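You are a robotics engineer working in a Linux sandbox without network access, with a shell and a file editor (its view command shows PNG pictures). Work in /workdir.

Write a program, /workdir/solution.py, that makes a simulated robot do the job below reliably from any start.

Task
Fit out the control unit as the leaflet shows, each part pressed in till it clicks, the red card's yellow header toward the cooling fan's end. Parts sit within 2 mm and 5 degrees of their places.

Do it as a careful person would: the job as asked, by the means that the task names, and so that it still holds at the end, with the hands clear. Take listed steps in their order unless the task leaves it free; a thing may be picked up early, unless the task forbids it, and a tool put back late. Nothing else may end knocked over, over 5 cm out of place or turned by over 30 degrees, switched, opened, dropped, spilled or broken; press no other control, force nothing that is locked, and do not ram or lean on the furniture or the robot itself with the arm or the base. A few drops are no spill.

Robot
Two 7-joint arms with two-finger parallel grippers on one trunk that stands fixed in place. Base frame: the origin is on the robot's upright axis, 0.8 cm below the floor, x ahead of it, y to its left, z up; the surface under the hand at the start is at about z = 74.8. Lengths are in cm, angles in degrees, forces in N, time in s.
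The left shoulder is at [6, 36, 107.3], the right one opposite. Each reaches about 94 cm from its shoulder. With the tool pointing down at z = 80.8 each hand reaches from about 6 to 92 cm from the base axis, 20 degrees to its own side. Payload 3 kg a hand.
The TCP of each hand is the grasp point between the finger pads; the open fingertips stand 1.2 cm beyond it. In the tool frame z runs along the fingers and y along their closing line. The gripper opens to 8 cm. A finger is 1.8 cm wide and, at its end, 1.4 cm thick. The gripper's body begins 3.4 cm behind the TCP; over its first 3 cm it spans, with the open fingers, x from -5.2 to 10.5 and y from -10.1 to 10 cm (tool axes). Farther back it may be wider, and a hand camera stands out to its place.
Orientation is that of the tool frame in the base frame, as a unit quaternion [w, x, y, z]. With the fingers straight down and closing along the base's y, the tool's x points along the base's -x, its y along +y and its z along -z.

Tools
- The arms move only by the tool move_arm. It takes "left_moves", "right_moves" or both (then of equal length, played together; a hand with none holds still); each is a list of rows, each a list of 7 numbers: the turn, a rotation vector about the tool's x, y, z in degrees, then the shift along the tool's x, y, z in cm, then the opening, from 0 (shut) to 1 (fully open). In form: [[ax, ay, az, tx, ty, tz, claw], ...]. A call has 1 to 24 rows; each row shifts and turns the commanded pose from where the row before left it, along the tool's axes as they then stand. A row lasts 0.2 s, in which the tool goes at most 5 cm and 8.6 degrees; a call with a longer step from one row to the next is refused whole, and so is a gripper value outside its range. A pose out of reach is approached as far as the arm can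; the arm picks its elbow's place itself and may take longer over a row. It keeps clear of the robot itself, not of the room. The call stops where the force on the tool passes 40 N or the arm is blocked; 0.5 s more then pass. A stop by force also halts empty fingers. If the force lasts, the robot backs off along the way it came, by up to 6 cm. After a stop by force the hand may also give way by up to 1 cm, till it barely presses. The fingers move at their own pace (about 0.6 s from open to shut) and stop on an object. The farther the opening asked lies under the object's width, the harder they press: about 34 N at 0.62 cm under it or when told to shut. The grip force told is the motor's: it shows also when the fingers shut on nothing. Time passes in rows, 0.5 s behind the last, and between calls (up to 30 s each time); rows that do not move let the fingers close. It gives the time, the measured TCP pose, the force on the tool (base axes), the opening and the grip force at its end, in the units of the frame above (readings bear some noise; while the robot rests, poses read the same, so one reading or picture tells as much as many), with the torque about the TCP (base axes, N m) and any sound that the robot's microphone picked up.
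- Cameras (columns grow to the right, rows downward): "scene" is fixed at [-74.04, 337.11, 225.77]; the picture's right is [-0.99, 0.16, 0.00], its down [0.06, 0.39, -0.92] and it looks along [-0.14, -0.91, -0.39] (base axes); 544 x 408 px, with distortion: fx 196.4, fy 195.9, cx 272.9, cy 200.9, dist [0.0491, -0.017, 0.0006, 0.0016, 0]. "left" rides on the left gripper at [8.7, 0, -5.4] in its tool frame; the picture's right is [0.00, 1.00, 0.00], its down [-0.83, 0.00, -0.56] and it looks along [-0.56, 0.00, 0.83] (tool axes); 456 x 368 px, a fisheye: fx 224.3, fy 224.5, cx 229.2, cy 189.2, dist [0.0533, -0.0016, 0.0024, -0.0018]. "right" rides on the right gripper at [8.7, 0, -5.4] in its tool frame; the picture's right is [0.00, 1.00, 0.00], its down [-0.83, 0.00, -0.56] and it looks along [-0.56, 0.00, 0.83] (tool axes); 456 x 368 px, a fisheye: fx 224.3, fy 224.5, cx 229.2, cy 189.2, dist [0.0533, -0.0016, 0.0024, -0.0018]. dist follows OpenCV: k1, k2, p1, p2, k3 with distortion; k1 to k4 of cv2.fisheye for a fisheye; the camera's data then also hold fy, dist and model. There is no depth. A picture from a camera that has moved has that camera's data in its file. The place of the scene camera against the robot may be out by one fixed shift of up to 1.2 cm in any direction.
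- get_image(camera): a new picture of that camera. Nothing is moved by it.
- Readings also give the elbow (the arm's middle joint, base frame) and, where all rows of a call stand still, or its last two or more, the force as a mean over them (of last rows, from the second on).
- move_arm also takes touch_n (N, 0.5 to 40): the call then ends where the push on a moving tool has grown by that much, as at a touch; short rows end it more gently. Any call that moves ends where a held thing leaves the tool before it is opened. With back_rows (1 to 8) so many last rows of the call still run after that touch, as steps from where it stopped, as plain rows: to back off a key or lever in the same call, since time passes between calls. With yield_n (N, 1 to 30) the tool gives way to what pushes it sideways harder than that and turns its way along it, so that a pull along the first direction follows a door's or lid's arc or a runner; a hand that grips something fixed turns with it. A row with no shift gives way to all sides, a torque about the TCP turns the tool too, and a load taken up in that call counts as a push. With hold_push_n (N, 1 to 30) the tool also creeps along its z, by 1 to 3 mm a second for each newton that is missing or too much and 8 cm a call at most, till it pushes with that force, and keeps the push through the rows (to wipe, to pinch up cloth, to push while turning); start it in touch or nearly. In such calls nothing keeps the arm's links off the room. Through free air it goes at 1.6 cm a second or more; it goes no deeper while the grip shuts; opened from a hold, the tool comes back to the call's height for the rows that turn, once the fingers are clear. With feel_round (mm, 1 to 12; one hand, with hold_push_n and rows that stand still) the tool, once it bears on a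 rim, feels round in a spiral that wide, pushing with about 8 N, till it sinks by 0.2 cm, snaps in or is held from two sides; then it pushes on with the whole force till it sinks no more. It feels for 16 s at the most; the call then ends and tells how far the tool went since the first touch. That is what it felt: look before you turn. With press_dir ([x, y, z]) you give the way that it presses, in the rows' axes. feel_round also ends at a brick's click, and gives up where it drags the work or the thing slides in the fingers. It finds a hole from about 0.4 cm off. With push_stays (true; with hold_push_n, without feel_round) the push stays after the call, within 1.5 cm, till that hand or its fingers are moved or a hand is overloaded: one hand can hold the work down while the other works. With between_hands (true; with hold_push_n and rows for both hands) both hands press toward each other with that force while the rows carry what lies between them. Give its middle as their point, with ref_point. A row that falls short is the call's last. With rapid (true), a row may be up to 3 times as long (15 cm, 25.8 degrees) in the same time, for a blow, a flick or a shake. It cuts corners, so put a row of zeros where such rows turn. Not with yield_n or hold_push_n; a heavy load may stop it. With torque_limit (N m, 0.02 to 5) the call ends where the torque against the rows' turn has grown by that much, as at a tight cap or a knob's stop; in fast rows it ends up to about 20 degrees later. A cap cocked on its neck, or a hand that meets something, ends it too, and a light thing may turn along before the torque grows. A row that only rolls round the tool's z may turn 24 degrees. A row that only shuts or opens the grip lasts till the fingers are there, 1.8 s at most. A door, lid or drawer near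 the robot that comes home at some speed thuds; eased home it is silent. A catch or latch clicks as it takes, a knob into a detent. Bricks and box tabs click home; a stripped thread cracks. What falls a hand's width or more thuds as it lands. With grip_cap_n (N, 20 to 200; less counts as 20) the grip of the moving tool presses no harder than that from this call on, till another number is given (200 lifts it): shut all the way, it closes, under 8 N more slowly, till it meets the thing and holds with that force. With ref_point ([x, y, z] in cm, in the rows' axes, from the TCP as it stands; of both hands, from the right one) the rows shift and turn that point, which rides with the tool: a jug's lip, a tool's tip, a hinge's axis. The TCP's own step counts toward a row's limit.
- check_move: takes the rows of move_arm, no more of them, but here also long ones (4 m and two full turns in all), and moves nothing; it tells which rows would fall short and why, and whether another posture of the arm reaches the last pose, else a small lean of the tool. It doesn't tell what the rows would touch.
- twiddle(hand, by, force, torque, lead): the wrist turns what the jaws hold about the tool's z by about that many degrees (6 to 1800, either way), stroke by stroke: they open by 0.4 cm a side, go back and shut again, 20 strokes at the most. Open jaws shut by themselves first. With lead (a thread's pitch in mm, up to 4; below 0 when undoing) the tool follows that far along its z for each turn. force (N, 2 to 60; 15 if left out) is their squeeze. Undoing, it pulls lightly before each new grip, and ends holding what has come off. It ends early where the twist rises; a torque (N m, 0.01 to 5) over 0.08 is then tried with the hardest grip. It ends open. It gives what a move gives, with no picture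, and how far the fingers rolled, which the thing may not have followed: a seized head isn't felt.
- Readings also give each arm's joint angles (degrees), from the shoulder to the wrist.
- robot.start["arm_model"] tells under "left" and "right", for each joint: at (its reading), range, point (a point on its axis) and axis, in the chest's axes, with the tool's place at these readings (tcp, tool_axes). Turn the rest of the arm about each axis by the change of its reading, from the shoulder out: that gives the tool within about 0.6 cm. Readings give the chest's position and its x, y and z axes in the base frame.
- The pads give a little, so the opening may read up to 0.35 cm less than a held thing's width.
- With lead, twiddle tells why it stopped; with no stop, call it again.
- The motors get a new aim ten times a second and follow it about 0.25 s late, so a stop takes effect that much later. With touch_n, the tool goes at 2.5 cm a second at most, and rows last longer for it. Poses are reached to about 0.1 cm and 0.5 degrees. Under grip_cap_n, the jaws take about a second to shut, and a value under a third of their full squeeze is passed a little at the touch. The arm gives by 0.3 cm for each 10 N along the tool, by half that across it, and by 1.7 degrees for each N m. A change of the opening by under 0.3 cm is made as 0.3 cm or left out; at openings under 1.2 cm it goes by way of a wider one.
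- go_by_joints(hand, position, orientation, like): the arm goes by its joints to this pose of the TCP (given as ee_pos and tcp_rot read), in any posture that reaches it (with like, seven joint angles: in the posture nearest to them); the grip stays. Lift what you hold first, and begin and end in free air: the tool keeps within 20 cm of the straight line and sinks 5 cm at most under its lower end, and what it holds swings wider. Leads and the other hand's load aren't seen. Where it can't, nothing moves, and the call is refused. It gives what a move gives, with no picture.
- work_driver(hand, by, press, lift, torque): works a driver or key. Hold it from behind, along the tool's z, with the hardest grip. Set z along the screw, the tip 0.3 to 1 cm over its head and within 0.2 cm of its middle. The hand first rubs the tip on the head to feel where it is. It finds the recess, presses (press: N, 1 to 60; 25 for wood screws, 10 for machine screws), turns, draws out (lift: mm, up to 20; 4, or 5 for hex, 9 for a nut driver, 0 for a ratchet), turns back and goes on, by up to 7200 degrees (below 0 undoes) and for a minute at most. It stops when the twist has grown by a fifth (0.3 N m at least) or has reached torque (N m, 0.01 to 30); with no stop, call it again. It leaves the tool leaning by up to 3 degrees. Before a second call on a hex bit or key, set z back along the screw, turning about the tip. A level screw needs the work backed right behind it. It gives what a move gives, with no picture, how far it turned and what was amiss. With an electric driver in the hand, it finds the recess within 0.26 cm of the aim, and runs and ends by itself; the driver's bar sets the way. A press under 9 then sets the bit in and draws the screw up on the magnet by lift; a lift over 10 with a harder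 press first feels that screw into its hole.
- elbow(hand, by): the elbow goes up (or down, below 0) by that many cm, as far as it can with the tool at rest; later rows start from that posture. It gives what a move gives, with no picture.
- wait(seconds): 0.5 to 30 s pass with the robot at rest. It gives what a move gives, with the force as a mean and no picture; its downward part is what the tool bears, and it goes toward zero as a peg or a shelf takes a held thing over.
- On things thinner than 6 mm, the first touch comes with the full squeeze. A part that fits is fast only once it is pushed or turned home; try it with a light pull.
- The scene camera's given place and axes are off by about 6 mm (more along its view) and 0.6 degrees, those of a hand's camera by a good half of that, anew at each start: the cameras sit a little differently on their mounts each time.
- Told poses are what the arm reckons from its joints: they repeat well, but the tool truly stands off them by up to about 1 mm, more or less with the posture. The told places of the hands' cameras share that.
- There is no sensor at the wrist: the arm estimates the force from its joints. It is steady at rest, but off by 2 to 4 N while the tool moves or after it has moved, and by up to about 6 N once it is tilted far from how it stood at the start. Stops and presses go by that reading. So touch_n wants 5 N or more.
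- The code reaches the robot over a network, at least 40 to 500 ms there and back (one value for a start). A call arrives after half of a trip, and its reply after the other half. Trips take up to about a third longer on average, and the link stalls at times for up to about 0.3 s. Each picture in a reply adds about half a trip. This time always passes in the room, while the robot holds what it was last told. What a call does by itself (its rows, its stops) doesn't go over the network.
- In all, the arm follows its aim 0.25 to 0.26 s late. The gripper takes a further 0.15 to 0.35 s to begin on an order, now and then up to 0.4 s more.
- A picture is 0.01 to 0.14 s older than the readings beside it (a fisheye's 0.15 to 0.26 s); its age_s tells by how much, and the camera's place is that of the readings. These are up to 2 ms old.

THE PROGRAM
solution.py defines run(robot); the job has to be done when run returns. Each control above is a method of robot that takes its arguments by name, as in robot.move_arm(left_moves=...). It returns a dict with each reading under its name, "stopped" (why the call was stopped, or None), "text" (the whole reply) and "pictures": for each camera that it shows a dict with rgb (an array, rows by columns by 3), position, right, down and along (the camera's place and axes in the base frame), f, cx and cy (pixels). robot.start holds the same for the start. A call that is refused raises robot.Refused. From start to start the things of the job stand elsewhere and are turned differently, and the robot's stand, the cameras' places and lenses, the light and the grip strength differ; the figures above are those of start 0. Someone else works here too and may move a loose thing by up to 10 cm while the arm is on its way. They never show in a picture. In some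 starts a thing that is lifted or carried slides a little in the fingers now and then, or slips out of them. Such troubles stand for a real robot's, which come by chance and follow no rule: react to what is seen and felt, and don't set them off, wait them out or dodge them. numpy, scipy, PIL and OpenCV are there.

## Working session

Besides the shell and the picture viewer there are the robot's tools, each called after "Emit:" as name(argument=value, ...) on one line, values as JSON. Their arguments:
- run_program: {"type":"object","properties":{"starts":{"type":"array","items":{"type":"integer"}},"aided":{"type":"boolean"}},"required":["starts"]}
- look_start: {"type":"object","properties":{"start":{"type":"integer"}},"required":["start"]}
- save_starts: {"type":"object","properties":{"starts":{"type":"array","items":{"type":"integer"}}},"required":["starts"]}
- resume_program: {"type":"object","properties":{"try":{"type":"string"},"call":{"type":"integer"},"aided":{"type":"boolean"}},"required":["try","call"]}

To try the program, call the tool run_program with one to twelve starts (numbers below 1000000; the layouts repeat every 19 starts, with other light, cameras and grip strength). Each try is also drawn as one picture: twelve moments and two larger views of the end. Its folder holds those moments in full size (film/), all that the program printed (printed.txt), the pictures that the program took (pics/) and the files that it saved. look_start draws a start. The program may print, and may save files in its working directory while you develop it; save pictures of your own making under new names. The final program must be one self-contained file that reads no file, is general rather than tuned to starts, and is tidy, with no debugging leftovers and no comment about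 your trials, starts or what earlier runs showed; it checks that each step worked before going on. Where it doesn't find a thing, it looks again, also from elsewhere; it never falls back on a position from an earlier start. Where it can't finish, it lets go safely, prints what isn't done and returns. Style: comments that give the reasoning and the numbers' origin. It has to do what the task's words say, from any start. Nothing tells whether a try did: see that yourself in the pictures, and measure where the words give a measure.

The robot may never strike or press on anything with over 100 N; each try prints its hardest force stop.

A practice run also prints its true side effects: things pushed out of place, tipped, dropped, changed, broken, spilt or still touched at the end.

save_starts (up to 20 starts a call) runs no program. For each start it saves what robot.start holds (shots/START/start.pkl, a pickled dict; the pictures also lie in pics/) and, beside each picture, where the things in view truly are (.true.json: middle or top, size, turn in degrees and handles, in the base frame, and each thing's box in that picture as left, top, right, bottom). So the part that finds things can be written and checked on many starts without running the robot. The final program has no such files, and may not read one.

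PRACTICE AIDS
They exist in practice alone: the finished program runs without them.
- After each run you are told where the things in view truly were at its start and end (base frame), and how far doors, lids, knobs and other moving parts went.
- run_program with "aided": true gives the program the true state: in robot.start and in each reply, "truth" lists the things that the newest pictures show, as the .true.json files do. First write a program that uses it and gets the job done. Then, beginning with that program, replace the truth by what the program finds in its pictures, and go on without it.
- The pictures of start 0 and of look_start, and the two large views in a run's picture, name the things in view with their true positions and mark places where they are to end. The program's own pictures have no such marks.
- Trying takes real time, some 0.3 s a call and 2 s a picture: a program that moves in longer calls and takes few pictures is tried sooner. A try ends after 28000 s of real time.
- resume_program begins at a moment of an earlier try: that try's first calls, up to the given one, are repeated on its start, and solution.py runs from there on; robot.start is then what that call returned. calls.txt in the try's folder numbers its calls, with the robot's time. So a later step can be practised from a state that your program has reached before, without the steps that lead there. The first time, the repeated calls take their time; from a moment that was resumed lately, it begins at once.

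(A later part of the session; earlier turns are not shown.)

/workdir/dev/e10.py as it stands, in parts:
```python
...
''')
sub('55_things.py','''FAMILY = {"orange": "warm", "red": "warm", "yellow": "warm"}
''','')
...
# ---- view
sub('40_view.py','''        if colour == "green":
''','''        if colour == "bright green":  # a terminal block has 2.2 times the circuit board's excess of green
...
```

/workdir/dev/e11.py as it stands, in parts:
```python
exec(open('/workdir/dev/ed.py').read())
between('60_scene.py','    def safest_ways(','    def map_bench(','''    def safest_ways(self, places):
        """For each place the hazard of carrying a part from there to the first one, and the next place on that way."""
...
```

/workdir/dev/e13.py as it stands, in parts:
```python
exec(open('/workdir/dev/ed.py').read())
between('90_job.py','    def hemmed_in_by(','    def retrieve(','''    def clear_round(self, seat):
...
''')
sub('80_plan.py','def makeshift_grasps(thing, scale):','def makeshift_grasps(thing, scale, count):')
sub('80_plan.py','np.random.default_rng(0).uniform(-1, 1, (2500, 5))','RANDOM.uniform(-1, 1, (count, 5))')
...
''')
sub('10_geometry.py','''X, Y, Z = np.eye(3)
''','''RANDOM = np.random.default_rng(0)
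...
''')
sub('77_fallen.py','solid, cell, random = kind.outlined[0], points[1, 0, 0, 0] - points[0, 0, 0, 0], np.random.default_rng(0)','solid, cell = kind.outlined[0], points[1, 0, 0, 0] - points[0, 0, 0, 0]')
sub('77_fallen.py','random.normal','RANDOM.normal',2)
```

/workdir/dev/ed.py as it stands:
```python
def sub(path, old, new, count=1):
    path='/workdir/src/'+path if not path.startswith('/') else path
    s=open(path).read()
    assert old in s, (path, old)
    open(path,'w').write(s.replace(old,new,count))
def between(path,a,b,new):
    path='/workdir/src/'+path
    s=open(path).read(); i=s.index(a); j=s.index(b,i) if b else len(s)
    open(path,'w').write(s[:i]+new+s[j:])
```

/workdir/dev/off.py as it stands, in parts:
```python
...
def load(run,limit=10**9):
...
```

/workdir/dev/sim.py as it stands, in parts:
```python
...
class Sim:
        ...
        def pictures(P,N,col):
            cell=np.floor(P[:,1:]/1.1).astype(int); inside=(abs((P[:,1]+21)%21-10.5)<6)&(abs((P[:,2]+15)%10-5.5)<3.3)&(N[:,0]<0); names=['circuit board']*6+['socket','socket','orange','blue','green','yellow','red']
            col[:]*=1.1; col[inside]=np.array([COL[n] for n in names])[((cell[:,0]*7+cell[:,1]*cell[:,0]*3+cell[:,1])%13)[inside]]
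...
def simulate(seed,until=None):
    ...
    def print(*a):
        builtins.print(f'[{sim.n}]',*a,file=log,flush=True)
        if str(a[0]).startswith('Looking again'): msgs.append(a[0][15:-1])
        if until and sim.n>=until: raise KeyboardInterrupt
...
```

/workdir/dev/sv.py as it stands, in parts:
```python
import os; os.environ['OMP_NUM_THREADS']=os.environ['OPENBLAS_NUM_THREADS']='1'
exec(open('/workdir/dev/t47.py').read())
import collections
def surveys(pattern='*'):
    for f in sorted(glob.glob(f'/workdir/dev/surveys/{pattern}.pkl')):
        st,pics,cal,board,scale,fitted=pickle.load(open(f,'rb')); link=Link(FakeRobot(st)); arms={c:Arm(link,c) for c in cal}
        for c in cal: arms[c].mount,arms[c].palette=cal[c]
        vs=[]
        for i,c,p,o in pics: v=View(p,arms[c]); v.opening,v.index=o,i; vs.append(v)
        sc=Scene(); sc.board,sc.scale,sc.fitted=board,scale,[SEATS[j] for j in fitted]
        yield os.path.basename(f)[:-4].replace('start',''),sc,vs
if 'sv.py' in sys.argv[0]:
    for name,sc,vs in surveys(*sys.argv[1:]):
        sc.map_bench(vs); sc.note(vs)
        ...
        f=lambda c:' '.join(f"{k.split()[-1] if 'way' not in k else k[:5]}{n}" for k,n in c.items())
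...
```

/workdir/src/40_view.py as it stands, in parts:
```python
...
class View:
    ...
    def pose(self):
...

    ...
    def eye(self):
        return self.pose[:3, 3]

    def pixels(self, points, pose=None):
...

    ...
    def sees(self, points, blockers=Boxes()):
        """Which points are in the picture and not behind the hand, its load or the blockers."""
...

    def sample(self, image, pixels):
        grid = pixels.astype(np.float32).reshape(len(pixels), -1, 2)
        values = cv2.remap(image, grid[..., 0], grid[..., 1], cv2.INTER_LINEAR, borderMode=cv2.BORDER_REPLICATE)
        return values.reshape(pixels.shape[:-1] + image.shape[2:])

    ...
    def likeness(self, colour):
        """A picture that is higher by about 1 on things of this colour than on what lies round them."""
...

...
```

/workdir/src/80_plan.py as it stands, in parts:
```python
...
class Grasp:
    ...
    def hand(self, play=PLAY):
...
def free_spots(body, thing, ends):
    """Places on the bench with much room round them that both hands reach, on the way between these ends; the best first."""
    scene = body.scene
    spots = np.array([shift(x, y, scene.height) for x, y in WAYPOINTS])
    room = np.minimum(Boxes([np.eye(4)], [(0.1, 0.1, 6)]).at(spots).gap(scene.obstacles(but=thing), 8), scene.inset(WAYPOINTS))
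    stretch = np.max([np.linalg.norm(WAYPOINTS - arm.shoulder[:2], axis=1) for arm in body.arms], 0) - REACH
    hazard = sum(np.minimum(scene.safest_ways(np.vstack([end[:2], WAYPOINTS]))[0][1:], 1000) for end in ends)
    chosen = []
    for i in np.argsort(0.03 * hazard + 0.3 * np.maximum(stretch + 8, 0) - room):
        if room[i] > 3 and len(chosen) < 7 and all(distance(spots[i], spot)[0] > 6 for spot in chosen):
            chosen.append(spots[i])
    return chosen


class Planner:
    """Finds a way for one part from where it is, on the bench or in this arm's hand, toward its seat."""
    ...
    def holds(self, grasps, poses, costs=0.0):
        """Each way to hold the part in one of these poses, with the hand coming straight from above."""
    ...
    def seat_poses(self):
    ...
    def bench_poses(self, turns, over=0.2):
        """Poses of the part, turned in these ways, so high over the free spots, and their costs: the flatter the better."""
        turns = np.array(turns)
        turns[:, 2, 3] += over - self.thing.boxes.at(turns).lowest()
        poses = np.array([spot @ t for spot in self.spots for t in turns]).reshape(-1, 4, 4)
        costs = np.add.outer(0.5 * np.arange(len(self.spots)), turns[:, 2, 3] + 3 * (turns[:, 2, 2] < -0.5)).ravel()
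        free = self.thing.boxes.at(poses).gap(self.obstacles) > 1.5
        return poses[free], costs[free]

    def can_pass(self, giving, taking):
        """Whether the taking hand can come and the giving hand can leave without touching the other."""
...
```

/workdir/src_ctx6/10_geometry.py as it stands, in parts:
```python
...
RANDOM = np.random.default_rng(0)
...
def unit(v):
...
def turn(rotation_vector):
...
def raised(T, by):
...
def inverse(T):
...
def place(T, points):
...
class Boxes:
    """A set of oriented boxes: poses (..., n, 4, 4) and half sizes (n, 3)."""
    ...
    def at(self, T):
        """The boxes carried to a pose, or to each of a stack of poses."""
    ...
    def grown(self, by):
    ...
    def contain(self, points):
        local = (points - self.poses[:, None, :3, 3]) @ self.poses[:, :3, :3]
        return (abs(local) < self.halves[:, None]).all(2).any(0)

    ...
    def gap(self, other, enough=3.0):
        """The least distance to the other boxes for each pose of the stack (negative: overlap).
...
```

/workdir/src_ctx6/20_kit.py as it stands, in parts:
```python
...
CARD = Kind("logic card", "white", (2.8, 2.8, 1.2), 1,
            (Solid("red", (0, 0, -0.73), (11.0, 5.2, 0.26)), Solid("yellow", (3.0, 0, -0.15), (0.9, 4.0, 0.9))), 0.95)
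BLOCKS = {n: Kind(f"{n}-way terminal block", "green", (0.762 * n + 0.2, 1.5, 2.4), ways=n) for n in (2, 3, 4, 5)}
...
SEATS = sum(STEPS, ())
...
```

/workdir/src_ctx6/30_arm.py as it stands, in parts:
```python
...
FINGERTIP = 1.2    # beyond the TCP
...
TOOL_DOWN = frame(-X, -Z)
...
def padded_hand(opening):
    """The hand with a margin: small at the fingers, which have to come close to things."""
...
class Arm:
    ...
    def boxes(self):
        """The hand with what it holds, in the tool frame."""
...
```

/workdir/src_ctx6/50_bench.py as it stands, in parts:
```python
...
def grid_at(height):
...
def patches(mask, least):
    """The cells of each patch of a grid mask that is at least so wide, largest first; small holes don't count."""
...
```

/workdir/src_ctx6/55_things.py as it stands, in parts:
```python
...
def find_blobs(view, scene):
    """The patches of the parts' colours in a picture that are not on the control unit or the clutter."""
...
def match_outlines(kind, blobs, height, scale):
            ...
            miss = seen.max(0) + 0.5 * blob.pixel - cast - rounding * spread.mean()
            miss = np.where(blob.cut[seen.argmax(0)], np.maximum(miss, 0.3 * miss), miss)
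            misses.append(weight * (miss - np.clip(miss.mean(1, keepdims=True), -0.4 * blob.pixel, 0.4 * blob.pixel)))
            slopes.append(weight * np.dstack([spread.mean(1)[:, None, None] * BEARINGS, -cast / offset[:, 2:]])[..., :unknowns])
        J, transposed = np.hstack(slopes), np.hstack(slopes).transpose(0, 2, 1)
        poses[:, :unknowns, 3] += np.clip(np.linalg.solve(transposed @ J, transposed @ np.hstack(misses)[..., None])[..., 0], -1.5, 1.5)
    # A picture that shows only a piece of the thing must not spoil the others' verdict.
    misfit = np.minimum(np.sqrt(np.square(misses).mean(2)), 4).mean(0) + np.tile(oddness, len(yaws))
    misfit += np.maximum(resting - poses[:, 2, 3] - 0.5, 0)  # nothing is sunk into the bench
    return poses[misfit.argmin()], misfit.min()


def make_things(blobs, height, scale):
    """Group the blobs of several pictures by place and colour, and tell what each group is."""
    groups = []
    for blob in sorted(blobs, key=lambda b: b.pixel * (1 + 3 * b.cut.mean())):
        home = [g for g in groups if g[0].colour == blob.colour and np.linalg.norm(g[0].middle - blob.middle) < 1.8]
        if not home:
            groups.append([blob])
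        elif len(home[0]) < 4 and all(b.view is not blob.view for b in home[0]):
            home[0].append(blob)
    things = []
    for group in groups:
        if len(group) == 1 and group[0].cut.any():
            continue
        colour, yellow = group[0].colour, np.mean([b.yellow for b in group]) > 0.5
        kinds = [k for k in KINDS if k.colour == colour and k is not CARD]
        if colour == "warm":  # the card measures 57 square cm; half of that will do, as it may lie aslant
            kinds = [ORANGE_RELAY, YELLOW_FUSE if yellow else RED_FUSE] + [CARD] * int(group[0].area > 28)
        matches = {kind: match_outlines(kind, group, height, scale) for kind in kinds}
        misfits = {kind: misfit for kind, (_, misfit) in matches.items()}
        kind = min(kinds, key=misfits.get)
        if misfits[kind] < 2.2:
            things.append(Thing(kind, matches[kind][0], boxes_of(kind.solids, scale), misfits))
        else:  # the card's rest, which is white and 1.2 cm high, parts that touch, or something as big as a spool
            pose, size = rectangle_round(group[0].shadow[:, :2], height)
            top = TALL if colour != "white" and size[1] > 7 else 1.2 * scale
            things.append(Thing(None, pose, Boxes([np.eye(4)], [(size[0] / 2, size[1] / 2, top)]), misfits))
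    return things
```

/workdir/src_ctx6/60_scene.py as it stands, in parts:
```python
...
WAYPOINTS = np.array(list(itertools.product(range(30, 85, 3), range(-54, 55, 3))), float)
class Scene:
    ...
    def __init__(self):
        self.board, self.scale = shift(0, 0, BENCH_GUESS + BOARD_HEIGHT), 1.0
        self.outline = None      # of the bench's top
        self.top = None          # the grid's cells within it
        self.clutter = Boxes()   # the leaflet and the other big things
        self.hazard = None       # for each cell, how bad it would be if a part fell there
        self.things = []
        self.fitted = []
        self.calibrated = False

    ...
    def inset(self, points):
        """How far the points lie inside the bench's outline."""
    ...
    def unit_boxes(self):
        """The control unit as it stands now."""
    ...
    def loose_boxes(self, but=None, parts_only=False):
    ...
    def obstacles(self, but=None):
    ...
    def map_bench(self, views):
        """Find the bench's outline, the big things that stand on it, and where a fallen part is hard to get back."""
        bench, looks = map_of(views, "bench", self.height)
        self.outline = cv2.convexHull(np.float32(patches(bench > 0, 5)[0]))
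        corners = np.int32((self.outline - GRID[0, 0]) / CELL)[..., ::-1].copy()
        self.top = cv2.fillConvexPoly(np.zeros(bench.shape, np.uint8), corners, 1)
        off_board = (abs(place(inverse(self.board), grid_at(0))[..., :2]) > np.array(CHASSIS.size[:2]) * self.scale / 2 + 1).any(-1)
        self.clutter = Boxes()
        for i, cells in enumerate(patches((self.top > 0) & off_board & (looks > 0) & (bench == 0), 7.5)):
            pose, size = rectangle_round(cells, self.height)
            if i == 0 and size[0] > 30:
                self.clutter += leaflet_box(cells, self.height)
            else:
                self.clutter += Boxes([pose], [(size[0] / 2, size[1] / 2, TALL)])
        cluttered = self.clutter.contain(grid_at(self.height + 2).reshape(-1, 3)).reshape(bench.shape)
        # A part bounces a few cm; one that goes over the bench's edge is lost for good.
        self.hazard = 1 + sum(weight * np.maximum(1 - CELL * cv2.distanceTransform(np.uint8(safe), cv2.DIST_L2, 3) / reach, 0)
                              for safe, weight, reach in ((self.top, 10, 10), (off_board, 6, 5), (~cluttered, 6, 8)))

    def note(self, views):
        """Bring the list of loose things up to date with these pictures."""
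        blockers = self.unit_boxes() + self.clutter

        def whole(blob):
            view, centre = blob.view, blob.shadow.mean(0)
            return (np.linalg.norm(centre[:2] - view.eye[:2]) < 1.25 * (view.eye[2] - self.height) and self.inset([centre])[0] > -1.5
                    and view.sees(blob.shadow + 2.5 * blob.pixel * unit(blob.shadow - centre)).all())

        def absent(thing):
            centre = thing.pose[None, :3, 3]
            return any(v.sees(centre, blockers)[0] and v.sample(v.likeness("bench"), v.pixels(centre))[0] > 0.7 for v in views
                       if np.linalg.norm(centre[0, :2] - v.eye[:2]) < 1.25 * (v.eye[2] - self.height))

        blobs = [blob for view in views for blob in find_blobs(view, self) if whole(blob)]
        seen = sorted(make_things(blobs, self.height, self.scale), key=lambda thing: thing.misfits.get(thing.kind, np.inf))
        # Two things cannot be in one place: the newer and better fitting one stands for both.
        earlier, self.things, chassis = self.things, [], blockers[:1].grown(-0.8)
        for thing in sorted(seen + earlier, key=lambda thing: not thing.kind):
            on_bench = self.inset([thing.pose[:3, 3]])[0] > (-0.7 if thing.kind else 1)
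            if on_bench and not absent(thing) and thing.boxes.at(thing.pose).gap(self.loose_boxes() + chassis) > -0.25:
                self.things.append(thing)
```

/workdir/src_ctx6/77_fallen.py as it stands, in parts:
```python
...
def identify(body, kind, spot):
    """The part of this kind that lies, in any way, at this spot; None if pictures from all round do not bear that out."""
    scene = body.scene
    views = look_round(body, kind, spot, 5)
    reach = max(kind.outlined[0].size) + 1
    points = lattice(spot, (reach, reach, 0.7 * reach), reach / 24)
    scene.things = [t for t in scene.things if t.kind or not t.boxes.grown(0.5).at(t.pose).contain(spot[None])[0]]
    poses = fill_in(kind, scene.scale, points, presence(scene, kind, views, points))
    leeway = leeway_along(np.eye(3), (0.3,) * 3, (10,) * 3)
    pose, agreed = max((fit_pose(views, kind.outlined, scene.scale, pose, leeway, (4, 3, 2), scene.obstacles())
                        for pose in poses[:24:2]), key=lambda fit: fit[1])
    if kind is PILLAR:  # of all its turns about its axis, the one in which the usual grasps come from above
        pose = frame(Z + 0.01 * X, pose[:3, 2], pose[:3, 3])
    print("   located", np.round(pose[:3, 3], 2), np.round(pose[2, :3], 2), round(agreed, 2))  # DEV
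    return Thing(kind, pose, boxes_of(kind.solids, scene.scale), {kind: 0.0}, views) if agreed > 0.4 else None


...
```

View /workdir/view/a.png

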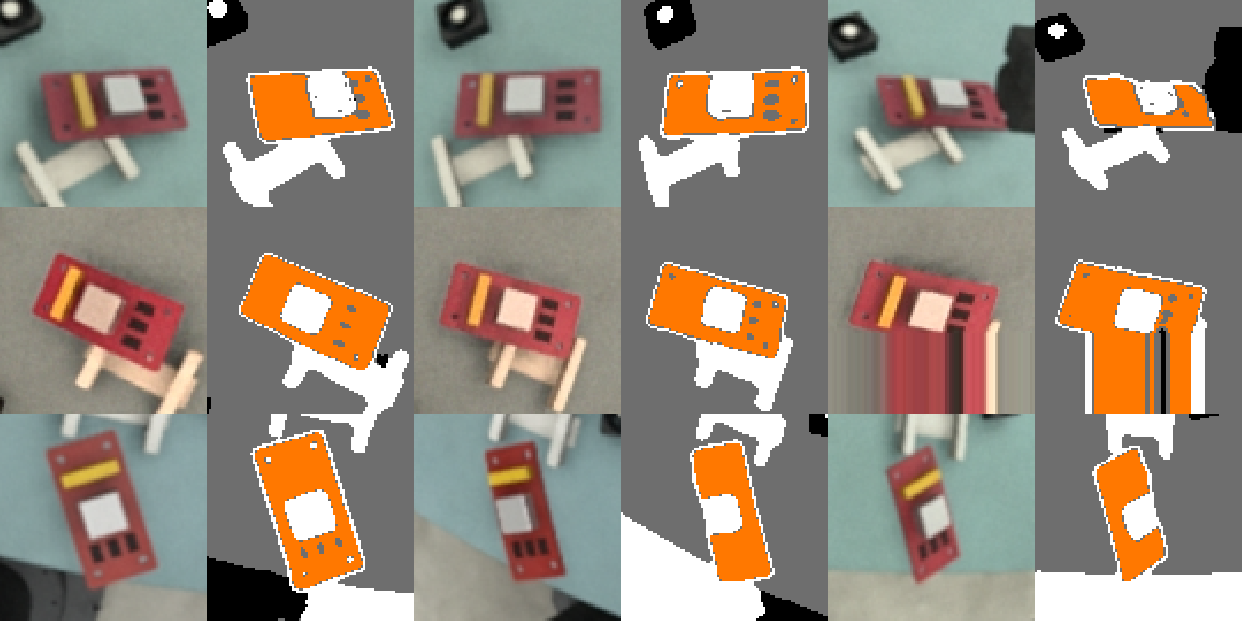

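```bash
cd /workdir && python3 - <<'EOF'
exec(open('dev/ed.py').read())
between('60_scene.py',"        self.clutter = Boxes()\n        for i, cells","            pose, size = rectangle_round",'''        self.clutter, points = Boxes(), grid_at(self.height + 2)
        # Together with its rest, the card would be wide enough to pass for clutter.
        cards = sum((t.boxes.grown(2).at(t.pose) for t in self.things_in(views) if t.kind is CARD), Boxes())
        for i, cells in enumerate(patches((self.top > 0) & off_board & ~cards.contain(points) & (looks > 0) & (bench == 0), 7.5)):
''')
sub('60_scene.py',"""        cluttered = self.clutter.contain(grid_at(self.height + 2).reshape(-1, 3)).reshape(bench.shape)
""","")
sub('60_scene.py',"(~cluttered, 6, 8)","(~self.clutter.contain(points), 6, 8)")
sub('10_geometry.py',"""        local = (points - self.poses[:, None, :3, 3]) @ self.poses[:, :3, :3]
        return (abs(local) < self.halves[:, None]).all(2).any(0)""","""        local = (np.reshape(points, (-1, 3)) - self.poses[:, None, :3, 3]) @ self.poses[:, :3, :3]
        return (abs(local) < self.halves[:, None]).all(2).any(0).reshape(points.shape[:-1])""")
sub('77_fallen.py',"contain(spot[None])[0]]","contain(spot)]")
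between('60_scene.py',"    def note(self, views):",None,'''    def things_in(self, views):
        """The loose things that these pictures show whole, and from not too flat an angle."""
        def whole(blob):
            view, centre = blob.view, blob.shadow.mean(0)
            return (view.looks_down_on(centre) and self.inset([centre])[0] > -1.5
                    and view.sees(blob.shadow + 2.5 * blob.pixel * unit(blob.shadow - centre)).all())

        return make_things([blob for view in views for blob in find_blobs(view, self) if whole(blob)], self.height, self.scale)

    def note(self, views):
        """Bring the list of loose things up to date with these pictures."""
        blockers = self.unit_boxes() + self.clutter

        def absent(thing):
            centre = thing.pose[None, :3, 3]
            return any(v.sample(v.likeness("bench"), v.pixels(centre))[0] > 0.7 for v in views
                       if v.looks_down_on(centre[0]) and v.sees(centre, blockers)[0])

        seen = sorted(self.things_in(views), key=lambda thing: thing.misfits.get(thing.kind, np.inf))
        # Two things cannot be in one place: the newer and better fitting one stands for both.
        earlier, self.things, chassis = self.things, [], blockers[:1].grown(-0.8)
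        for thing in sorted(seen + earlier, key=lambda thing: not thing.kind):
            on_bench = self.inset([thing.pose[:3, 3]])[0] > (-0.7 if thing.kind else 1)
            if on_bench and not absent(thing) and thing.boxes.at(thing.pose).gap(self.loose_boxes() + chassis) > -0.25:
                self.things.append(thing)


''')
sub('40_view.py',"""    def sample(self, image, pixels):""","""    def looks_down_on(self, point):
        return unit(self.eye - point)[2] > 0.62  # 52 degrees off the vertical

    def sample(self, image, pixels):""")
sub('55_things.py',"""    misfit += np.maximum(resting - poses[:, 2, 3] - 0.5, 0)  # nothing is sunk into the bench
""","""    # Nothing is sunk into the bench, and even on its rest the card's can is only 2.1 cm up.
    misfit += np.maximum(resting - poses[:, 2, 3] - 0.5, 0) + np.maximum(poses[:, 2, 3] - height - 2.7, 0)
""")
EOF
cat > dev/t57.py <<'EOF'
exec(open('/workdir/dev/sv.py').read())
mo=match_outlines
def match_outlines(kind,blobs,h,s):
    r=mo(kind,blobs,h,s)
    if kind is CARD and r[1]<2: print(round(r[1],2),r[0][:3,3],[(b.view.index,round(b.area),round(mo(kind,[b],h,s)[1],2)) for b in blobs])
    return r
for name,sc,vs in surveys('017_start36_0[06]2*'):
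    sc.map_bench(vs)
EOF
python3 dev/t57.py
```

```text
1.46 [ 72.07 -26.08  76.44] [(21, 37, np.float64(0.73)), (16, 44, np.float64(0.58)), (14, 29, np.float64(1.53))]
1.43 [ 72.06 -26.06  76.39] [(628, 37, np.float64(0.69)), (623, 44, np.float64(0.57)), (621, 29, np.float64(1.55))]
```

```bash
cd /workdir && sed -i 's/blob.shadow + 2.5 \* blob.pixel/blob.shadow + 4 * blob.pixel/' src/60_scene.py && python3 dev/t57.py; rm dev/surveys/017_start34_0[3-6]* dev/surveys/017_start36_0[7-9]* dev/surveys/017_start36_1* dev/surveys/018_start52_0[7-9]* dev/surveys/018_start52_1*; python3 dev/sv.py; grep -v "examine\|route\|board 0\|board 1\|touch\|press\|load" sim/6.txt | sed -n 14,60p | cut -c1-120
```

```text
1.46 [ 72.07 -26.08  76.44] [(21, 37, np.float64(0.73)), (16, 44, np.float64(0.58)), (14, 29, np.float64(1.53))]
1.43 [ 72.06 -26.06  76.39] [(628, 37, np.float64(0.69)), (623, 44, np.float64(0.57)), (621, 29, np.float64(1.55))]
015_20_0013 + pillar1 o 1 | 015_21_0013 + pillar1 o 1 | 015_22_0013 + card1 o 1 | 015_29_0013 + card1 o 1 | 016_23_0021 +  o 2 | 016_25_0021 +  o 2 | 016_26_0021 +  o 1 | 016_27_0021 +  o 1 | 016_28_0021 + card1 o 1 | 016_30_0021 +  o 1 | 016_31_0021 +  o 2 | 017_24_0021 +  o 0 | 017_24_0132 +  o 0 | 017_32_0021 + card1 o 1 | 017_32_0266 + card1 o 2 | 017_32_0606 +  o 1 | 017_33_0021 + card1 o 1 | 017_33_0152 + card2 pillar1 o 1 | 017_33_0570 +  o 1 | 017_33_0600 + card1 o 1 | 017_34_0021 + pillar1 o 1 | 017_34_0155 + pillar2 o 1 | 017_34_0191 +  o 2 | 017_34_0212 + pillar1 o 1 | 017_34_0247 + pillar2 o 1 | 017_34_0268 +  o 2 | 017_35_0021 + card1 pillar1 o 0 | 017_36_0021 +  o 0 | 017_36_0471 + pillar1 o 0 | 017_36_0578 + card1 o 1 | 017_36_0628 +  o 1 | 017_36_0690 +  o 1 | 017_37_0021 +  o 1 | 017_37_0611 +  o 1 | 017_38_0021 + card1 o 1 | 017_38_0622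 + card2 o 1 | 017_39_0021 + pillar2 o 1 | 017_41_0021 + pillar1 card1 o 1 | 017_41_0166 + card2 o 1 | 017_45_0021 +  o 2 | 017_45_0097 + pillar1 o 1 | 017_45_0670 + pillar1 card1 o 2 | 017_45_0691 +  o 2 | 017_50_0021 + fuse1 card2 o 1 | 018_51_0021 + card1 o 1 | 018_51_0131 + card2 o 1 | 018_52_0021 +  o 1 | 018_52_0159 + pillar1 card2 o 1 | 018_52_0212 + fuse1 o 1 | 018_52_0473 +  o 1 | 018_52_0570 + pillar1 card2 o 1 | 018_52_0635 +  o 1 | 018_52_0656 +  o 1 | 018_53_0021 + pillar1 o 1 | 018_53_0274 + pillar2 o 1 | 018_55_0021 + fuse1 o 1 | 018_55_0594 +  o 1 | 018_55_0658 + card1 fuse1 o 0 | [281] The yellow fuse is in.
[295]    pick left 1.0 [ 0.    0.01 -0.01  0.16  0.    0.  ] 11.0
[318] The red fuse is in.
[324]    pick left 1.0 [ 0.    0.    0.    0.07  0.   -0.  ] 0.0
[348] The blue fuse is in.
[357]    pick right 0.94 [ 0.    0.03  0.02  0.17  0.   -0.  ] 0.0
[381] The board pillar is in.
[391]    pick right 0.85 [ 0.   -0.02 -0.   -0.63  0.    0.  ] 0.0
[414] The board pillar is in.
[424]    pick right 0.63 [ 0.    0.    0.02  0.17  0.   -0.  ] 0.0
[448] The board pillar is in.
[460]    pick right 0.75 [ 0.    0.03 -0.02  0.55  0.   -0.  ] 1.3
[484] The board pillar is in.
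[495]    pick right 0.99 [-0.01  0.01 -0.   -0.03 -0.   -0.02] 4.6
[511] The logic card is in.
[519]    pick right 0.98 [-0.    0.    0.01  0.   -0.2  -0.  ] 0.6
[543] The 3-way terminal block is in.
[551]    pick left 0.98 [ 0.01  0.    0.02  0.   -0.23 -0.  ] 0.0
[574] The 5-way terminal block is in.
[581]    pick left 0.98 [0.01 0.   0.01 0.   0.14 0.  ] 4.1
[602]    pick left 1.0 [ 0.01  0.    0.01 -0.    0.27  0.  ] 3.8
[623]    pick left 1.0 [0.01 0.   0.02 0.   0.38 0.  ] 3.8
[644]    pick left 1.0 [ 0.01  0.    0.01 -0.    0.54  0.  ] 3.8
[666]    pick left 0.98 [-0.01  0.    0.   -0.   -0.97 -0.  ] 2.0
[685]    pick left 0.98 [-0.02  0.    0.    0.    0.02  0.  ] 2.0
[704]    pick left 0.98 [-0.02  0.    0.   -0.    0.06  0.  ] 2.0
[723]    pick left 1.0 [-0.02  0.    0.   -0.    0.2   0.  ] 2.0
[742]    pick left 1.0 [-0.02  0.    0.    0.    0.14  0.  ] 2.0
[761]    pick left 1.0 [-0.02  0.    0.    0.    0.04  0.  ] 2.0
[780]    pick left 1.0 [-0.02  0.    0.   -0.   -0.04 -0.  ] 2.0
[799]    pick left 1.0 [-0.02  0.    0.   -0.   -0.04 -0.  ] 2.0
[818]    pick left 0.98 [-0.02  0.    0.    0.    0.02  0.  ] 2.0
[837]    pick left 0.98 [-0.02  0.    0.    0.    0.06  0.  ] 2.0
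[856]    pick left 1.0 [-0.02  0.    0.    0.    0.06  0.  ] 2.0
[875]    pick left 1.0 [-0.02  0.    0.01  0.   -0.04 -0.  ] 2.0
[894]    pick left 1.0 [-0.02  0.    0.    0.    0.08  0.  ] 2.0
[913]    pick left 1.0 [-0.02  0.    0.    0.   -0.07 -0.  ] 2.0
[932]    pick left 1.0 [-0.02  0.    0.   -0.    0.05  0.  ] 2.0
[951]    pick left 0.98 [-0.02  0.    0.   -0.    0.04  0.  ] 2.0
[970]    pick left 0.98 [-0.02  0.    0.01 -0.   -0.09 -0.  ] 2.0
[989]    pick left 1.0 [-0.02  0.    0.01  0.    0.13  0.  ] 2.0
[1008]    pick left 1.0 [-0.02  0.    0.01 -0.    0.02  0.  ] 2.0
[1027]    pick left 1.0 [-0.02  0.    0.01  0.   -0.11 -0.  ] 2.0
[1046]    pick left 1.0 [-0.02  0.    0.   -0.    0.06  0.  ] 2.0
[1065]    pick left 1.0 [-0.02  0.    0.    0.    0.01  0.  ] 2.0
[1084]    pick left 1.0 [-0.02  0.    0.01  0.   -0.   -0.  ] 2.0
[1103]    pick left 1.0 [-0.02  0.    0.    0.    0.01  0.  ] 2.0
```

```bash
cd /workdir && python3 - <<'EOF'
exec(open('dev/ed.py').read())
sub('60_scene.py',"""        # Together with its rest, the card would be wide enough to pass for clutter.
        cards = sum((t.boxes.grown(2).at(t.pose) for t in self.things_in(views) if t.kind is CARD), Boxes())
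""","""        # Together with its rest, the card would be wide enough to pass for clutter. A red spool has a misfit of 1.7 or more.
        cards = sum((t.boxes.grown(2).at(t.pose) for t in self.things_in(views) if t.misfits.get(CARD, np.inf) < 1.5), Boxes())
""")
EOF
awk '{n=substr($1,2)+0} n>=574&&n<=670' sim/6.txt | cut -c1-120; grep -n -B6 -m1 "Looking again" sim/1.txt | cut -c1-140;  grep  -B6 -m1 "Looking again" sim/502.txt | cut -c1-140
```

```text
[574] The 5-way terminal block is in.
[578]    examine 2-way terminal block [-0.57  0.94] 0.29 0.97
[581]    pick left 0.98 [0.01 0.   0.01 0.   0.14 0.  ] 4.1
[587]    load left 1.0 1.0 [-0.03  0.    0.  ] [-0.  -0.4  0. ]
[587]    route left left False 0.9 939.2
[590]    load left 1.0 1.0 [-0.01  0.    0.01] [-0.  -0.2  0. ]
[598]    examine 2-way terminal block [-0.61  0.88] 0.26 0.97
[602]    pick left 1.0 [ 0.01  0.    0.01 -0.    0.27  0.  ] 3.8
[608]    load left 1.0 1.0 [-0.  0. -0.] [ 0. -0. -0.]
[608]    route left left False 0.9 973.5
[611]    load left 1.0 1.0 [ 0. -0. -0.] [ 0.  0. -0.]
[619]    examine 2-way terminal block [-0.59  0.9 ] 0.27 0.97
[623]    pick left 1.0 [0.01 0.   0.02 0.   0.38 0.  ] 3.8
[629]    load left 1.0 1.0 [ 0.01 -0.   -0.01] [ 0.   0.2 -0. ]
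[629]    route left left False 0.9 1008.0
[632]    load left 1.0 1.0 [ 0.01 -0.   -0.  ] [ 0.   0.1 -0. ]
[640]    examine 2-way terminal block [-0.6   0.91] 0.32 0.97
[644]    pick left 1.0 [ 0.01  0.    0.01 -0.    0.54  0.  ] 3.8
[650]    load left 1.0 1.0 [-0.01  0.   -0.  ] [ 0.  -0.2 -0. ]
[650]    route left left False 0.9 1042.5
[653]    load left 1.0 1.0 [-0.  0.  0.] [ 0. -0. -0.]
[662]    examine 2-way terminal block [-0.64  0.81] 0.2 0.94
[666]    pick left 0.98 [-0.01  0.    0.   -0.   -0.97 -0.  ] 2.0
1-[21]    spot 1.83 90 1.08
2-[64]    examine orange relay [ nan 0.24] 0.22 1.0
3-[68]    pick right 1.0 [ 0.    0.    0.02 -0.21  0.   -0.  ] 0.0
4:[71] Looking again: the hand touched something on its way down to the orange relay.
[575]    press {'feel_round': 4} -0.04 1 [-0.03  0.01] [0, 0, 0]
[577] The board pillar is in.
[582]    examine logic card [-0.22  0.45] 0.67 1.0
[586]    examine logic card [ 0.44 -0.28] 0.7 0.99
[587] SIM moved logic card
[591]    pick left 0.62 [-0.   -0.    0.    0.07  0.06  0.03] 0.0
[594] Looking again: the hand touched something on its way down to the logic card.
```

```bash
cd /workdir && cat dev/simpics.py; cat > dev/t58.py <<'EOF'
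exec(open('/workdir/dev/sim.py').read())
simulate(1,71)
sc=job.scene; a=sim.arms['right']; print(sim.board[:3,3], a['pose'][:3,3], sim.rest[:3,3],[T[:2,3] for T in sim.spools], sim.leaf[:3,3])
print([(p.kind.name,p.pose[:2,3].round()) for p in sim.parts if np.linalg.norm(p.pose[:2,3]-a['pose'][:2,3])<15])
print([(t.kind and t.kind.name,t.pose[:3,3].round(),t.boxes.halves[0]) for t in sc.things if np.linalg.norm(t.pose[:2,3]-a['pose'][:2,3])<22], sc.clutter.poses[:,:3,3],sc.clutter.halves)
S=Sim(6,0,0); print(S.board.round(2),S.k,S.leaf[:3,3],place(S.board,(3,-6.8,0)))
EOF
python3 dev/t58.py; python3 - <<'EOF'
import pickle,numpy as np
np.set_printoptions(precision=1,suppress=True,linewidth=170)
L=pickle.load(open('/workdir/dev/layouts.pkl','rb'))
for k,l in L.items():
    b=l['board']; print(k,b[:2,3],round(np.degrees(np.arctan2(b[1,0],b[0,0]))),round(l['scale'],2),'leaf',l['foot'][:2],round(l['yaw']),round(l['width']),[p[:2,3].round().tolist() for p in l['clutter'][0][1:]])
EOF
```

```text
import sys; A=sys.argv[1:]; sys.argv=['x']
exec(open('/workdir/dev/sim.py').read())
idx=[int(x) for x in A[1:]]; simulate(int(A[0]),max(idx))
sheet([sim.pics[max(k for k in sim.pics if k<=i)] for i in idx],min(3,len(idx)))
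[51.89 20.25 76.04] [ 68.   -22.22  83.37] [40.11 46.86 74.32] [array([ 78.49, -26.73]), array([ 77.04, -36.28])] [72.68 29.91 74.32]
[('orange relay', array([ 68., -22.]))]
[('cooling fan', array([62., -8., 75.]), array([2.15, 2.15, 0.86])), ('orange relay', array([ 67., -22.,  75.]), array([1.13, 1.5 , 1.93])), ('board pillar', array([74., -4., 75.]), array([0.64, 0.64, 1.29])), (None, array([ 76., -37.,  74.]), array([3.07, 1.97, 1.29])), (None, array([ 78., -26.,  74.]), array([3.1 , 2.33, 1.29]))] [[84.52 30.66 80.1 ]] [[ 7.5  20.71 21.  ]]
[[-0.31 -0.95  0.   57.96]
 [ 0.95 -0.31  0.    0.73]
 [ 0.    0.    1.   75.96]
 [ 0.    0.    0.    1.  ]] 0.9880579217738674 [70.88 21.68 74.38] [63.49  5.7  75.96]
0 [64.2  9.9] 80 1.07 leaf [85.  12.6] -1 39 [[100.0, -43.0], [101.0, -30.0]]
1 [74.7 -6.1] -96 1.08 leaf [90.3 -0.2] -7 43 [[99.0, -56.0]]
2 [51.4 10.9] 85 0.96 leaf [72.3 22.4] 5 42 [[96.0, -39.0], [95.0, -26.0]]
3 [61.9 11.9] -88 0.99 leaf [86.8 21.1] -4 41 [[100.0, -42.0]]
4 [71.1 11.9] -78 1.07 leaf [84.9 36.4] -5 42 []
5 [60.8  3. ] -104 0.97 leaf [81.9  2.6] -18 41 [[85.0, -59.0], [89.0, -45.0]]
6 [58.4  1.8] -99 1.03 leaf [80.7  2.6] -7 42 [[84.0, -60.0], [88.0, -47.0]]
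7 [56.1 -1.9] -96 1.0 leaf [82.5  6.6] -14 41 [[85.0, -61.0], [88.0, -48.0]]
8 [53.7 18. ] -80 0.98 leaf [74.8 18.2] 14 41 [[100.0, -20.0], [85.0, 77.0], [99.0, -32.0]]
9 [59.6 -4.3] 81 0.94 leaf [77.3 -4.3] -9 45 [[91.0, -55.0], [103.0, 44.0], [84.0, -66.0]]
10 [68.4 14.2] -89 0.96 leaf [92.3 21.3] -4 40 []
11 [59.5 -2.6] -71 1.06 leaf [79.5 11.8] -8 42 [[96.0, -40.0], [92.0, -53.0]]
12 [62.7  0.3] 111 0.97 leaf [84.6 -0.2] 9 43 [[99.0, -41.0]]
13 [54.7 12.8] -78 1.04 leaf [74.5 28.7] 19 41 [[81.0, 76.0], [102.0, -20.0], [102.0, -34.0]]
14 [48.4 21.7] -89 0.99 leaf [72.5 41.9] 5 45 [[100.0, -19.0], [96.0, -32.0]]
15 [49.3 16.7] 103 1.08 leaf [67.7 33.4] 5 44 [[80.0, 75.0], [97.0, -36.0], [95.0, -23.0]]
16 [52.4 -9.9] -94 0.97 leaf [74.5  3.6] -1 40 [[98.0, 44.0], [89.0, -55.0], [85.0, -69.0]]
17 [68.2  7.2] -86 1.05 leaf [84.7 26.7] 7 44 []
18 [ 68.6 -11.7] -96 1.06 leaf [93.1 -4.4] -5 42 []
```

```bash
cd /workdir && sed -i 's/top = TALL if colour != "white" and size\[1\] > 7 else/top = TALL if colour != "white" and size[0] > 6 else/' src/55_things.py; cat > dev/t58.py <<'EOF'
exec(open('/workdir/dev/sim.py').read())
simulate(6,578)
sc=job.scene; t=[t for t in sc.things if t.kind is BLOCKS[2]][0]; p=[p for p in sim.parts if p.kind is BLOCKS[2]][0]
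print(sim.n,t.pose,p.pose,sc.height,sim.h,sc.scale)
P=Planner(job.body,t,SEATS[-2]); f=P.holds(P.grasps,[P.pose]); l=P.holds(P.grasps,P.seat_poses())
show=lambda hs:[(h.arm.side[0],P.grasps.index(h.grasp),round(h.cost,1)) for h in sorted(hs,key=lambda h:h.cost)[:14]]
print(show(f),show(l),[s[:2,3] for s in P.spots])
print(sum(P.can_pass(a,b) for a in {h.grasp for h in f} for b in {h.grasp for h in l}))
EOF
python3 dev/t58.py | sed 's/np.float64//g'
```

```text
578 [[ 0.49  0.   -0.87 42.03]
 [ 0.87 -0.    0.49 -0.03]
 [ 0.   -1.   -0.   75.12]
 [ 0.    0.    0.    1.  ]] [[-0.49  0.   -0.87 42.03]
 [-0.87 -0.    0.49 -0.04]
 [ 0.    1.    0.   75.12]
 [ 0.    0.    0.    1.  ]] 74.37409046470125 74.37632870294388 0.9878798080639242
[('l', 3, (4.1)), ('r', 3, (5.0)), ('l', 5, (5.2)), ('r', 5, (6.1))] [('l', 18, (0.6)), ('l', 42, (0.6)), ('l', 66, (0.6)), ('l', 66, (0.6)), ('l', 90, (0.6)), ('l', 90, (0.6)), ('r', 18, (0.6)), ('r', 42, (0.6)), ('r', 66, (0.6)), ('r', 66, (0.6)), ('r', 90, (0.6)), ('r', 90, (0.6)), ('l', 19, (1.2)), ('l', 20, (1.2))] [array([39., 21.]), array([42.,  0.]), array([36., 27.]), array([45., 24.]), array([45., -9.]), array([39.,  9.]), array([42., 30.])]
0
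```

```bash
cd /workdir && cat >> dev/t58.py <<'EOF'
print([(t.kind and t.kind.name,t.pose[:3,3].round(),t.boxes.halves[0]) for t in sc.things], inverse(sc.board)@t.pose)
for i,g in enumerate(P.grasps):
    tool=P.pose@g.pose
    if tool[2,2]<-.7: print(i,tool[:3,0].round(1),tool[:3,1].round(1),[float(g.hand(.3)[j:j+1].at(tool).gap(P.obstacles).round(1)) for j in range(11)])
EOF
python3 dev/t58.py | sed 's/np.float64//g' | tail -n +10
```

```text
[('2-way terminal block', array([42., -0., 75.]), array([0.85, 0.74, 1.19])), ('4-way terminal block', array([45., 41., 75.]), array([1.6 , 0.74, 1.19])), ('logic card', array([100., -33.,  76.]), array([1.38, 1.38, 0.59])), (None, array([ 69., -32.,  74.]), array([4.04, 3.11, 1.19]))] [[ 0.67 -0.    0.74  4.25]
 [-0.74 -0.    0.67 15.38]
 [ 0.   -1.   -0.   -0.84]
 [ 0.    0.    0.    1.  ]]
0 [0.5 0.9 0. ] [ 0.9 -0.5  0. ] [3.0, 3.0, 3.0, 3.0, 2.8, 2.3, -0.6, 0.8, 3.0, 0.5, 3.0]
1 [0.5 0.8 0.3] [ 0.9 -0.5  0. ] [3.0, 3.0, 3.0, 3.0, 3.0, 3.0, -0.2, 1.8, 3.0, 2.9, 3.0]
2 [ 0.5  0.8 -0.3] [ 0.9 -0.5  0. ] [3.0, 3.0, 3.0, 3.0, 2.7, 2.2, -0.7, -0.1, 3.0, -2.4, 3.0]
3 [0.4 0.8 0.5] [ 0.9 -0.5  0. ] [3.0, 3.0, 3.0, 3.0, 3.0, 3.0, 0.5, 2.4, 3.0, 3.0, 3.0]
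4 [ 0.4  0.8 -0.5] [ 0.9 -0.5  0. ] [3.0, 3.0, 3.0, 3.0, 2.4, 1.9, -2.0, -1.4, 3.0, -3.0, 2.8]
5 [0.4 0.6 0.7] [ 0.9 -0.5  0. ] [3.0, 3.0, 3.0, 3.0, 3.0, 3.0, 1.1, 2.9, 3.0, 3.0, 3.0]
24 [-0.5 -0.9  0. ] [-0.9  0.5 -0. ] [3.0, 2.8, 2.3, 3.0, 3.0, 3.0, -0.6, 0.8, 1.8, 3.0, 3.0]
25 [-0.5 -0.8  0.3] [-0.9  0.5 -0. ] [3.0, 2.7, 2.2, 3.0, 3.0, 3.0, -0.7, -0.1, 0.8, 3.0, 3.0]
26 [-0.5 -0.8 -0.3] [-0.9  0.5 -0. ] [3.0, 3.0, 3.0, 3.0, 3.0, 3.0, -0.2, 1.8, 3.0, 3.0, 3.0]
27 [-0.4 -0.8  0.5] [-0.9  0.5 -0. ] [3.0, 2.4, 1.9, 3.0, 3.0, 3.0, -2.0, -1.4, -0.6, 3.0, 2.8]
28 [-0.4 -0.8 -0.5] [-0.9  0.5 -0. ] [3.0, 3.0, 3.0, 3.0, 3.0, 3.0, 0.5, 2.4, 3.0, 3.0, 3.0]
29 [-0.4 -0.6  0.7] [-0.9  0.5 -0. ] [3.0, 2.2, 1.6, 3.0, 3.0, 3.0, -2.9, -2.6, -2.1, 3.0, 0.3]
108 [-0.9  0.5 -0. ] [0.5 0.9 0. ] [3.0, 3.0, 3.0, 2.7, 2.2, 1.6, -0.7, 1.3, 0.7, 3.0, 3.0]
109 [-0.8  0.5  0.3] [0.5 0.9 0. ] [3.0, 3.0, 3.0, 2.4, 1.9, 1.3, -1.2, -0.1, 0.7, 3.0, 3.0]
110 [-0.8  0.5 -0.3] [0.5 0.9 0. ] [3.0, 3.0, 3.0, 2.4, 2.2, 2.2, -0.8, 1.3, 1.5, 3.0, 3.0]
111 [-0.8  0.4  0.5] [0.5 0.9 0. ] [3.0, 3.0, 3.0, 2.2, 1.6, 1.1, -1.3, -1.4, -0.3, 3.0, 2.7]
112 [-0.8  0.4 -0.5] [0.5 0.9 0. ] [3.0, 3.0, 3.0, 2.3, 2.4, 2.8, -0.6, 1.3, 3.0, 3.0, 3.0]
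113 [-0.6  0.4  0.7] [0.5 0.9 0. ] [3.0, 3.0, 3.0, 2.2, 1.3, 0.8, -1.7, -2.7, -2.2, 3.0, 0.2]
132 [ 0.9 -0.5  0. ] [-0.5 -0.9  0. ] [2.7, 2.2, 1.6, 3.0, 3.0, 3.0, -0.7, 1.3, 3.0, 0.3, 3.0]
133 [ 0.8 -0.5  0.3] [-0.5 -0.9  0. ] [2.4, 2.2, 2.2, 3.0, 3.0, 3.0, -0.8, 1.3, 3.0, 2.1, 3.0]
134 [ 0.8 -0.5 -0.3] [-0.5 -0.9  0. ] [2.4, 1.9, 1.3, 3.0, 3.0, 3.0, -1.2, -0.1, 3.0, -1.7, 3.0]
135 [ 0.8 -0.4  0.5] [-0.5 -0.9  0. ] [2.3, 2.4, 2.8, 3.0, 3.0, 3.0, -0.6, 1.3, 3.0, 3.0, 3.0]
136 [ 0.8 -0.4 -0.5] [-0.5 -0.9  0. ] [2.2, 1.6, 1.1, 3.0, 3.0, 3.0, -1.3, -1.4, 3.0, -2.6, 2.7]
137 [ 0.6 -0.4  0.7] [-0.5 -0.9  0. ] [2.2, 2.7, 3.0, 3.0, 3.0, 3.0, -0.4, 1.4, 3.0, 3.0, 3.0]
```

```bash
cd /workdir && python3 - <<'EOF'
exec(open('dev/ed.py').read())
sub('80_plan.py','''    room = np.minimum(Boxes([np.eye(4)], [(0.1, 0.1, 6)]).at(spots).gap(scene.obstacles(but=thing), 8), scene.inset(WAYPOINTS))
''','''    obstacles = scene.obstacles(but=thing)
    room = np.minimum(Boxes([np.eye(4)], [(0.1, 0.1, 6)]).at(spots).gap(obstacles, 8), scene.inset(WAYPOINTS))
    # The share of headings in which an upright hand could not get down to the bench there.
    barred = np.mean([padded_hand(8)[6:].at(spots @ turn(Z * yaw) @ raised(TOOL_DOWN, FINGERTIP)).gap(obstacles, 0.5) < 0.3
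                      for yaw in range(0, 360, 45)], 0)
''')
sub('80_plan.py',"0.3 * np.maximum(stretch + 8, 0) - room):","0.3 * np.maximum(stretch + 8, 0) + 6 * barred - room):")
sub('80_plan.py',"""        costs = np.add.outer(0.5 * np.arange(len(self.spots)), turns[:, 2, 3] + 3 * (turns[:, 2, 2] < -0.5)).ravel()
""","""        costs = np.add.outer(0.5 * np.arange(len(self.spots)), turns[:, 2, 3] + 3 * (turns[:, 2, 2] < -0.5)).ravel()
        costs += RANDOM.uniform(0, 1.2, len(costs))  # so that a choice that did not help is not made again and again
""")
EOF
(nohup python3 dev/sim.py 6 1 7 8 9 10 504 505 506 1004 1005 1006 1501 1502 1503 > sim/a.out 2>&1 &); (nohup python3 dev/sim.py 11 12 13 14 15 507 508 509 1007 1008 1009 1010 1504 1505 1506 > sim/b.out 2>&1 &) ; sleep 570; cat sim/a.out sim/b.out
```

```text
6 ok 658 98s | 
1 ok 690 107s | 
7 ok 592 67s | 
8 ok 672 103s | {'the hand touched something on its way down to the encoder module': 1}
9 ok 669 84s | 
10 ok 666 92s | 
11 ok 663 87s | 
12 ok 711 170s COLLISION | {'the right hand was stopped on its way': 1}
13 ok 808 148s | 
14 ok 586 75s | 
```

Emit:
save_starts(starts=[100,101,102,103,104,105,106,107,108,109,110,111,112,113,114,115,116,117,118,119])

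```text
shots/100: start.pkl, pics/000_scene.true.json, pics/000_right.true.json, pics/000_left.true.json
shots/101: start.pkl, pics/000_scene.true.json, pics/000_right.true.json, pics/000_left.true.json
shots/102: start.pkl, pics/000_scene.true.json, pics/000_right.true.json, pics/000_left.true.json
shots/103: start.pkl, pics/000_scene.true.json, pics/000_right.true.json, pics/000_left.true.json
shots/104: start.pkl, pics/000_scene.true.json, pics/000_right.true.json, pics/000_left.true.json
shots/105: start.pkl, pics/000_scene.true.json, pics/000_right.true.json, pics/000_left.true.json
shots/106: start.pkl, pics/000_scene.true.json, pics/000_right.true.json, pics/000_left.true.json
shots/107: start.pkl, pics/000_scene.true.json, pics/000_right.true.json, pics/000_left.true.json
shots/108: start.pkl, pics/000_scene.true.json, pics/000_right.true.json, pics/000_left.true.json
shots/109: start.pkl, pics/000_scene.true.json, pics/000_right.true.json, pics/000_left.true.json
shots/110: start.pkl, pics/000_scene.true.json, pics/000_right.true.json, pics/000_left.true.json
shots/111: start.pkl, pics/000_scene.true.json, pics/000_right.true.json, pics/000_left.true.json
shots/112: start.pkl, pics/000_scene.true.json, pics/000_right.true.json, pics/000_left.true.json
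shots/113: start.pkl, pics/000_scene.true.json, pics/000_right.true.json, pics/000_left.true.json
shots/114: start.pkl, pics/000_scene.true.json, pics/000_right.true.json, pics/000_left.true.json
shots/115: start.pkl, pics/000_scene.true.json, pics/000_right.true.json, pics/000_left.true.json
shots/116: start.pkl, pics/000_scene.true.json, pics/000_right.true.json, pics/000_left.true.json
shots/117: start.pkl, pics/000_scene.true.json, pics/000_right.true.json, pics/000_left.true.json
shots/118: start.pkl, pics/000_scene.true.json, pics/000_right.true.json, pics/000_left.true.json
shots/119: start.pkl, pics/000_scene.true.json, pics/000_right.true.json, pics/000_left.true.json
```

Emit:
save_starts(starts=[120,121,122,123,124,125,126,127,128,129,130,131,132,133,134,135,136,137,138,139])

```text
shots/120: start.pkl, pics/000_scene.true.json, pics/000_right.true.json, pics/000_left.true.json
shots/121: start.pkl, pics/000_scene.true.json, pics/000_right.true.json, pics/000_left.true.json
shots/122: start.pkl, pics/000_scene.true.json, pics/000_right.true.json, pics/000_left.true.json
shots/123: start.pkl, pics/000_scene.true.json, pics/000_right.true.json, pics/000_left.true.json
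shots/124: start.pkl, pics/000_scene.true.json, pics/000_right.true.json, pics/000_left.true.json
shots/125: start.pkl, pics/000_scene.true.json, pics/000_right.true.json, pics/000_left.true.json
shots/126: start.pkl, pics/000_scene.true.json, pics/000_right.true.json, pics/000_left.true.json
shots/127: start.pkl, pics/000_scene.true.json, pics/000_right.true.json, pics/000_left.true.json
shots/128: start.pkl, pics/000_scene.true.json, pics/000_right.true.json, pics/000_left.true.json
shots/129: start.pkl, pics/000_scene.true.json, pics/000_right.true.json, pics/000_left.true.json
shots/130: start.pkl, pics/000_scene.true.json, pics/000_right.true.json, pics/000_left.true.json
shots/131: start.pkl, pics/000_scene.true.json, pics/000_right.true.json, pics/000_left.true.json
shots/132: start.pkl, pics/000_scene.true.json, pics/000_right.true.json, pics/000_left.true.json
shots/133: start.pkl, pics/000_scene.true.json, pics/000_right.true.json, pics/000_left.true.json
shots/134: start.pkl, pics/000_scene.true.json, pics/000_right.true.json, pics/000_left.true.json
shots/135: start.pkl, pics/000_scene.true.json, pics/000_right.true.json, pics/000_left.true.json
shots/136: start.pkl, pics/000_scene.true.json, pics/000_right.true.json, pics/000_left.true.json
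shots/137: start.pkl, pics/000_scene.true.json, pics/000_right.true.json, pics/000_left.true.json
shots/138: start.pkl, pics/000_scene.true.json, pics/000_right.true.json, pics/000_left.true.json
shots/139: start.pkl, pics/000_scene.true.json, pics/000_right.true.json, pics/000_left.true.json
```

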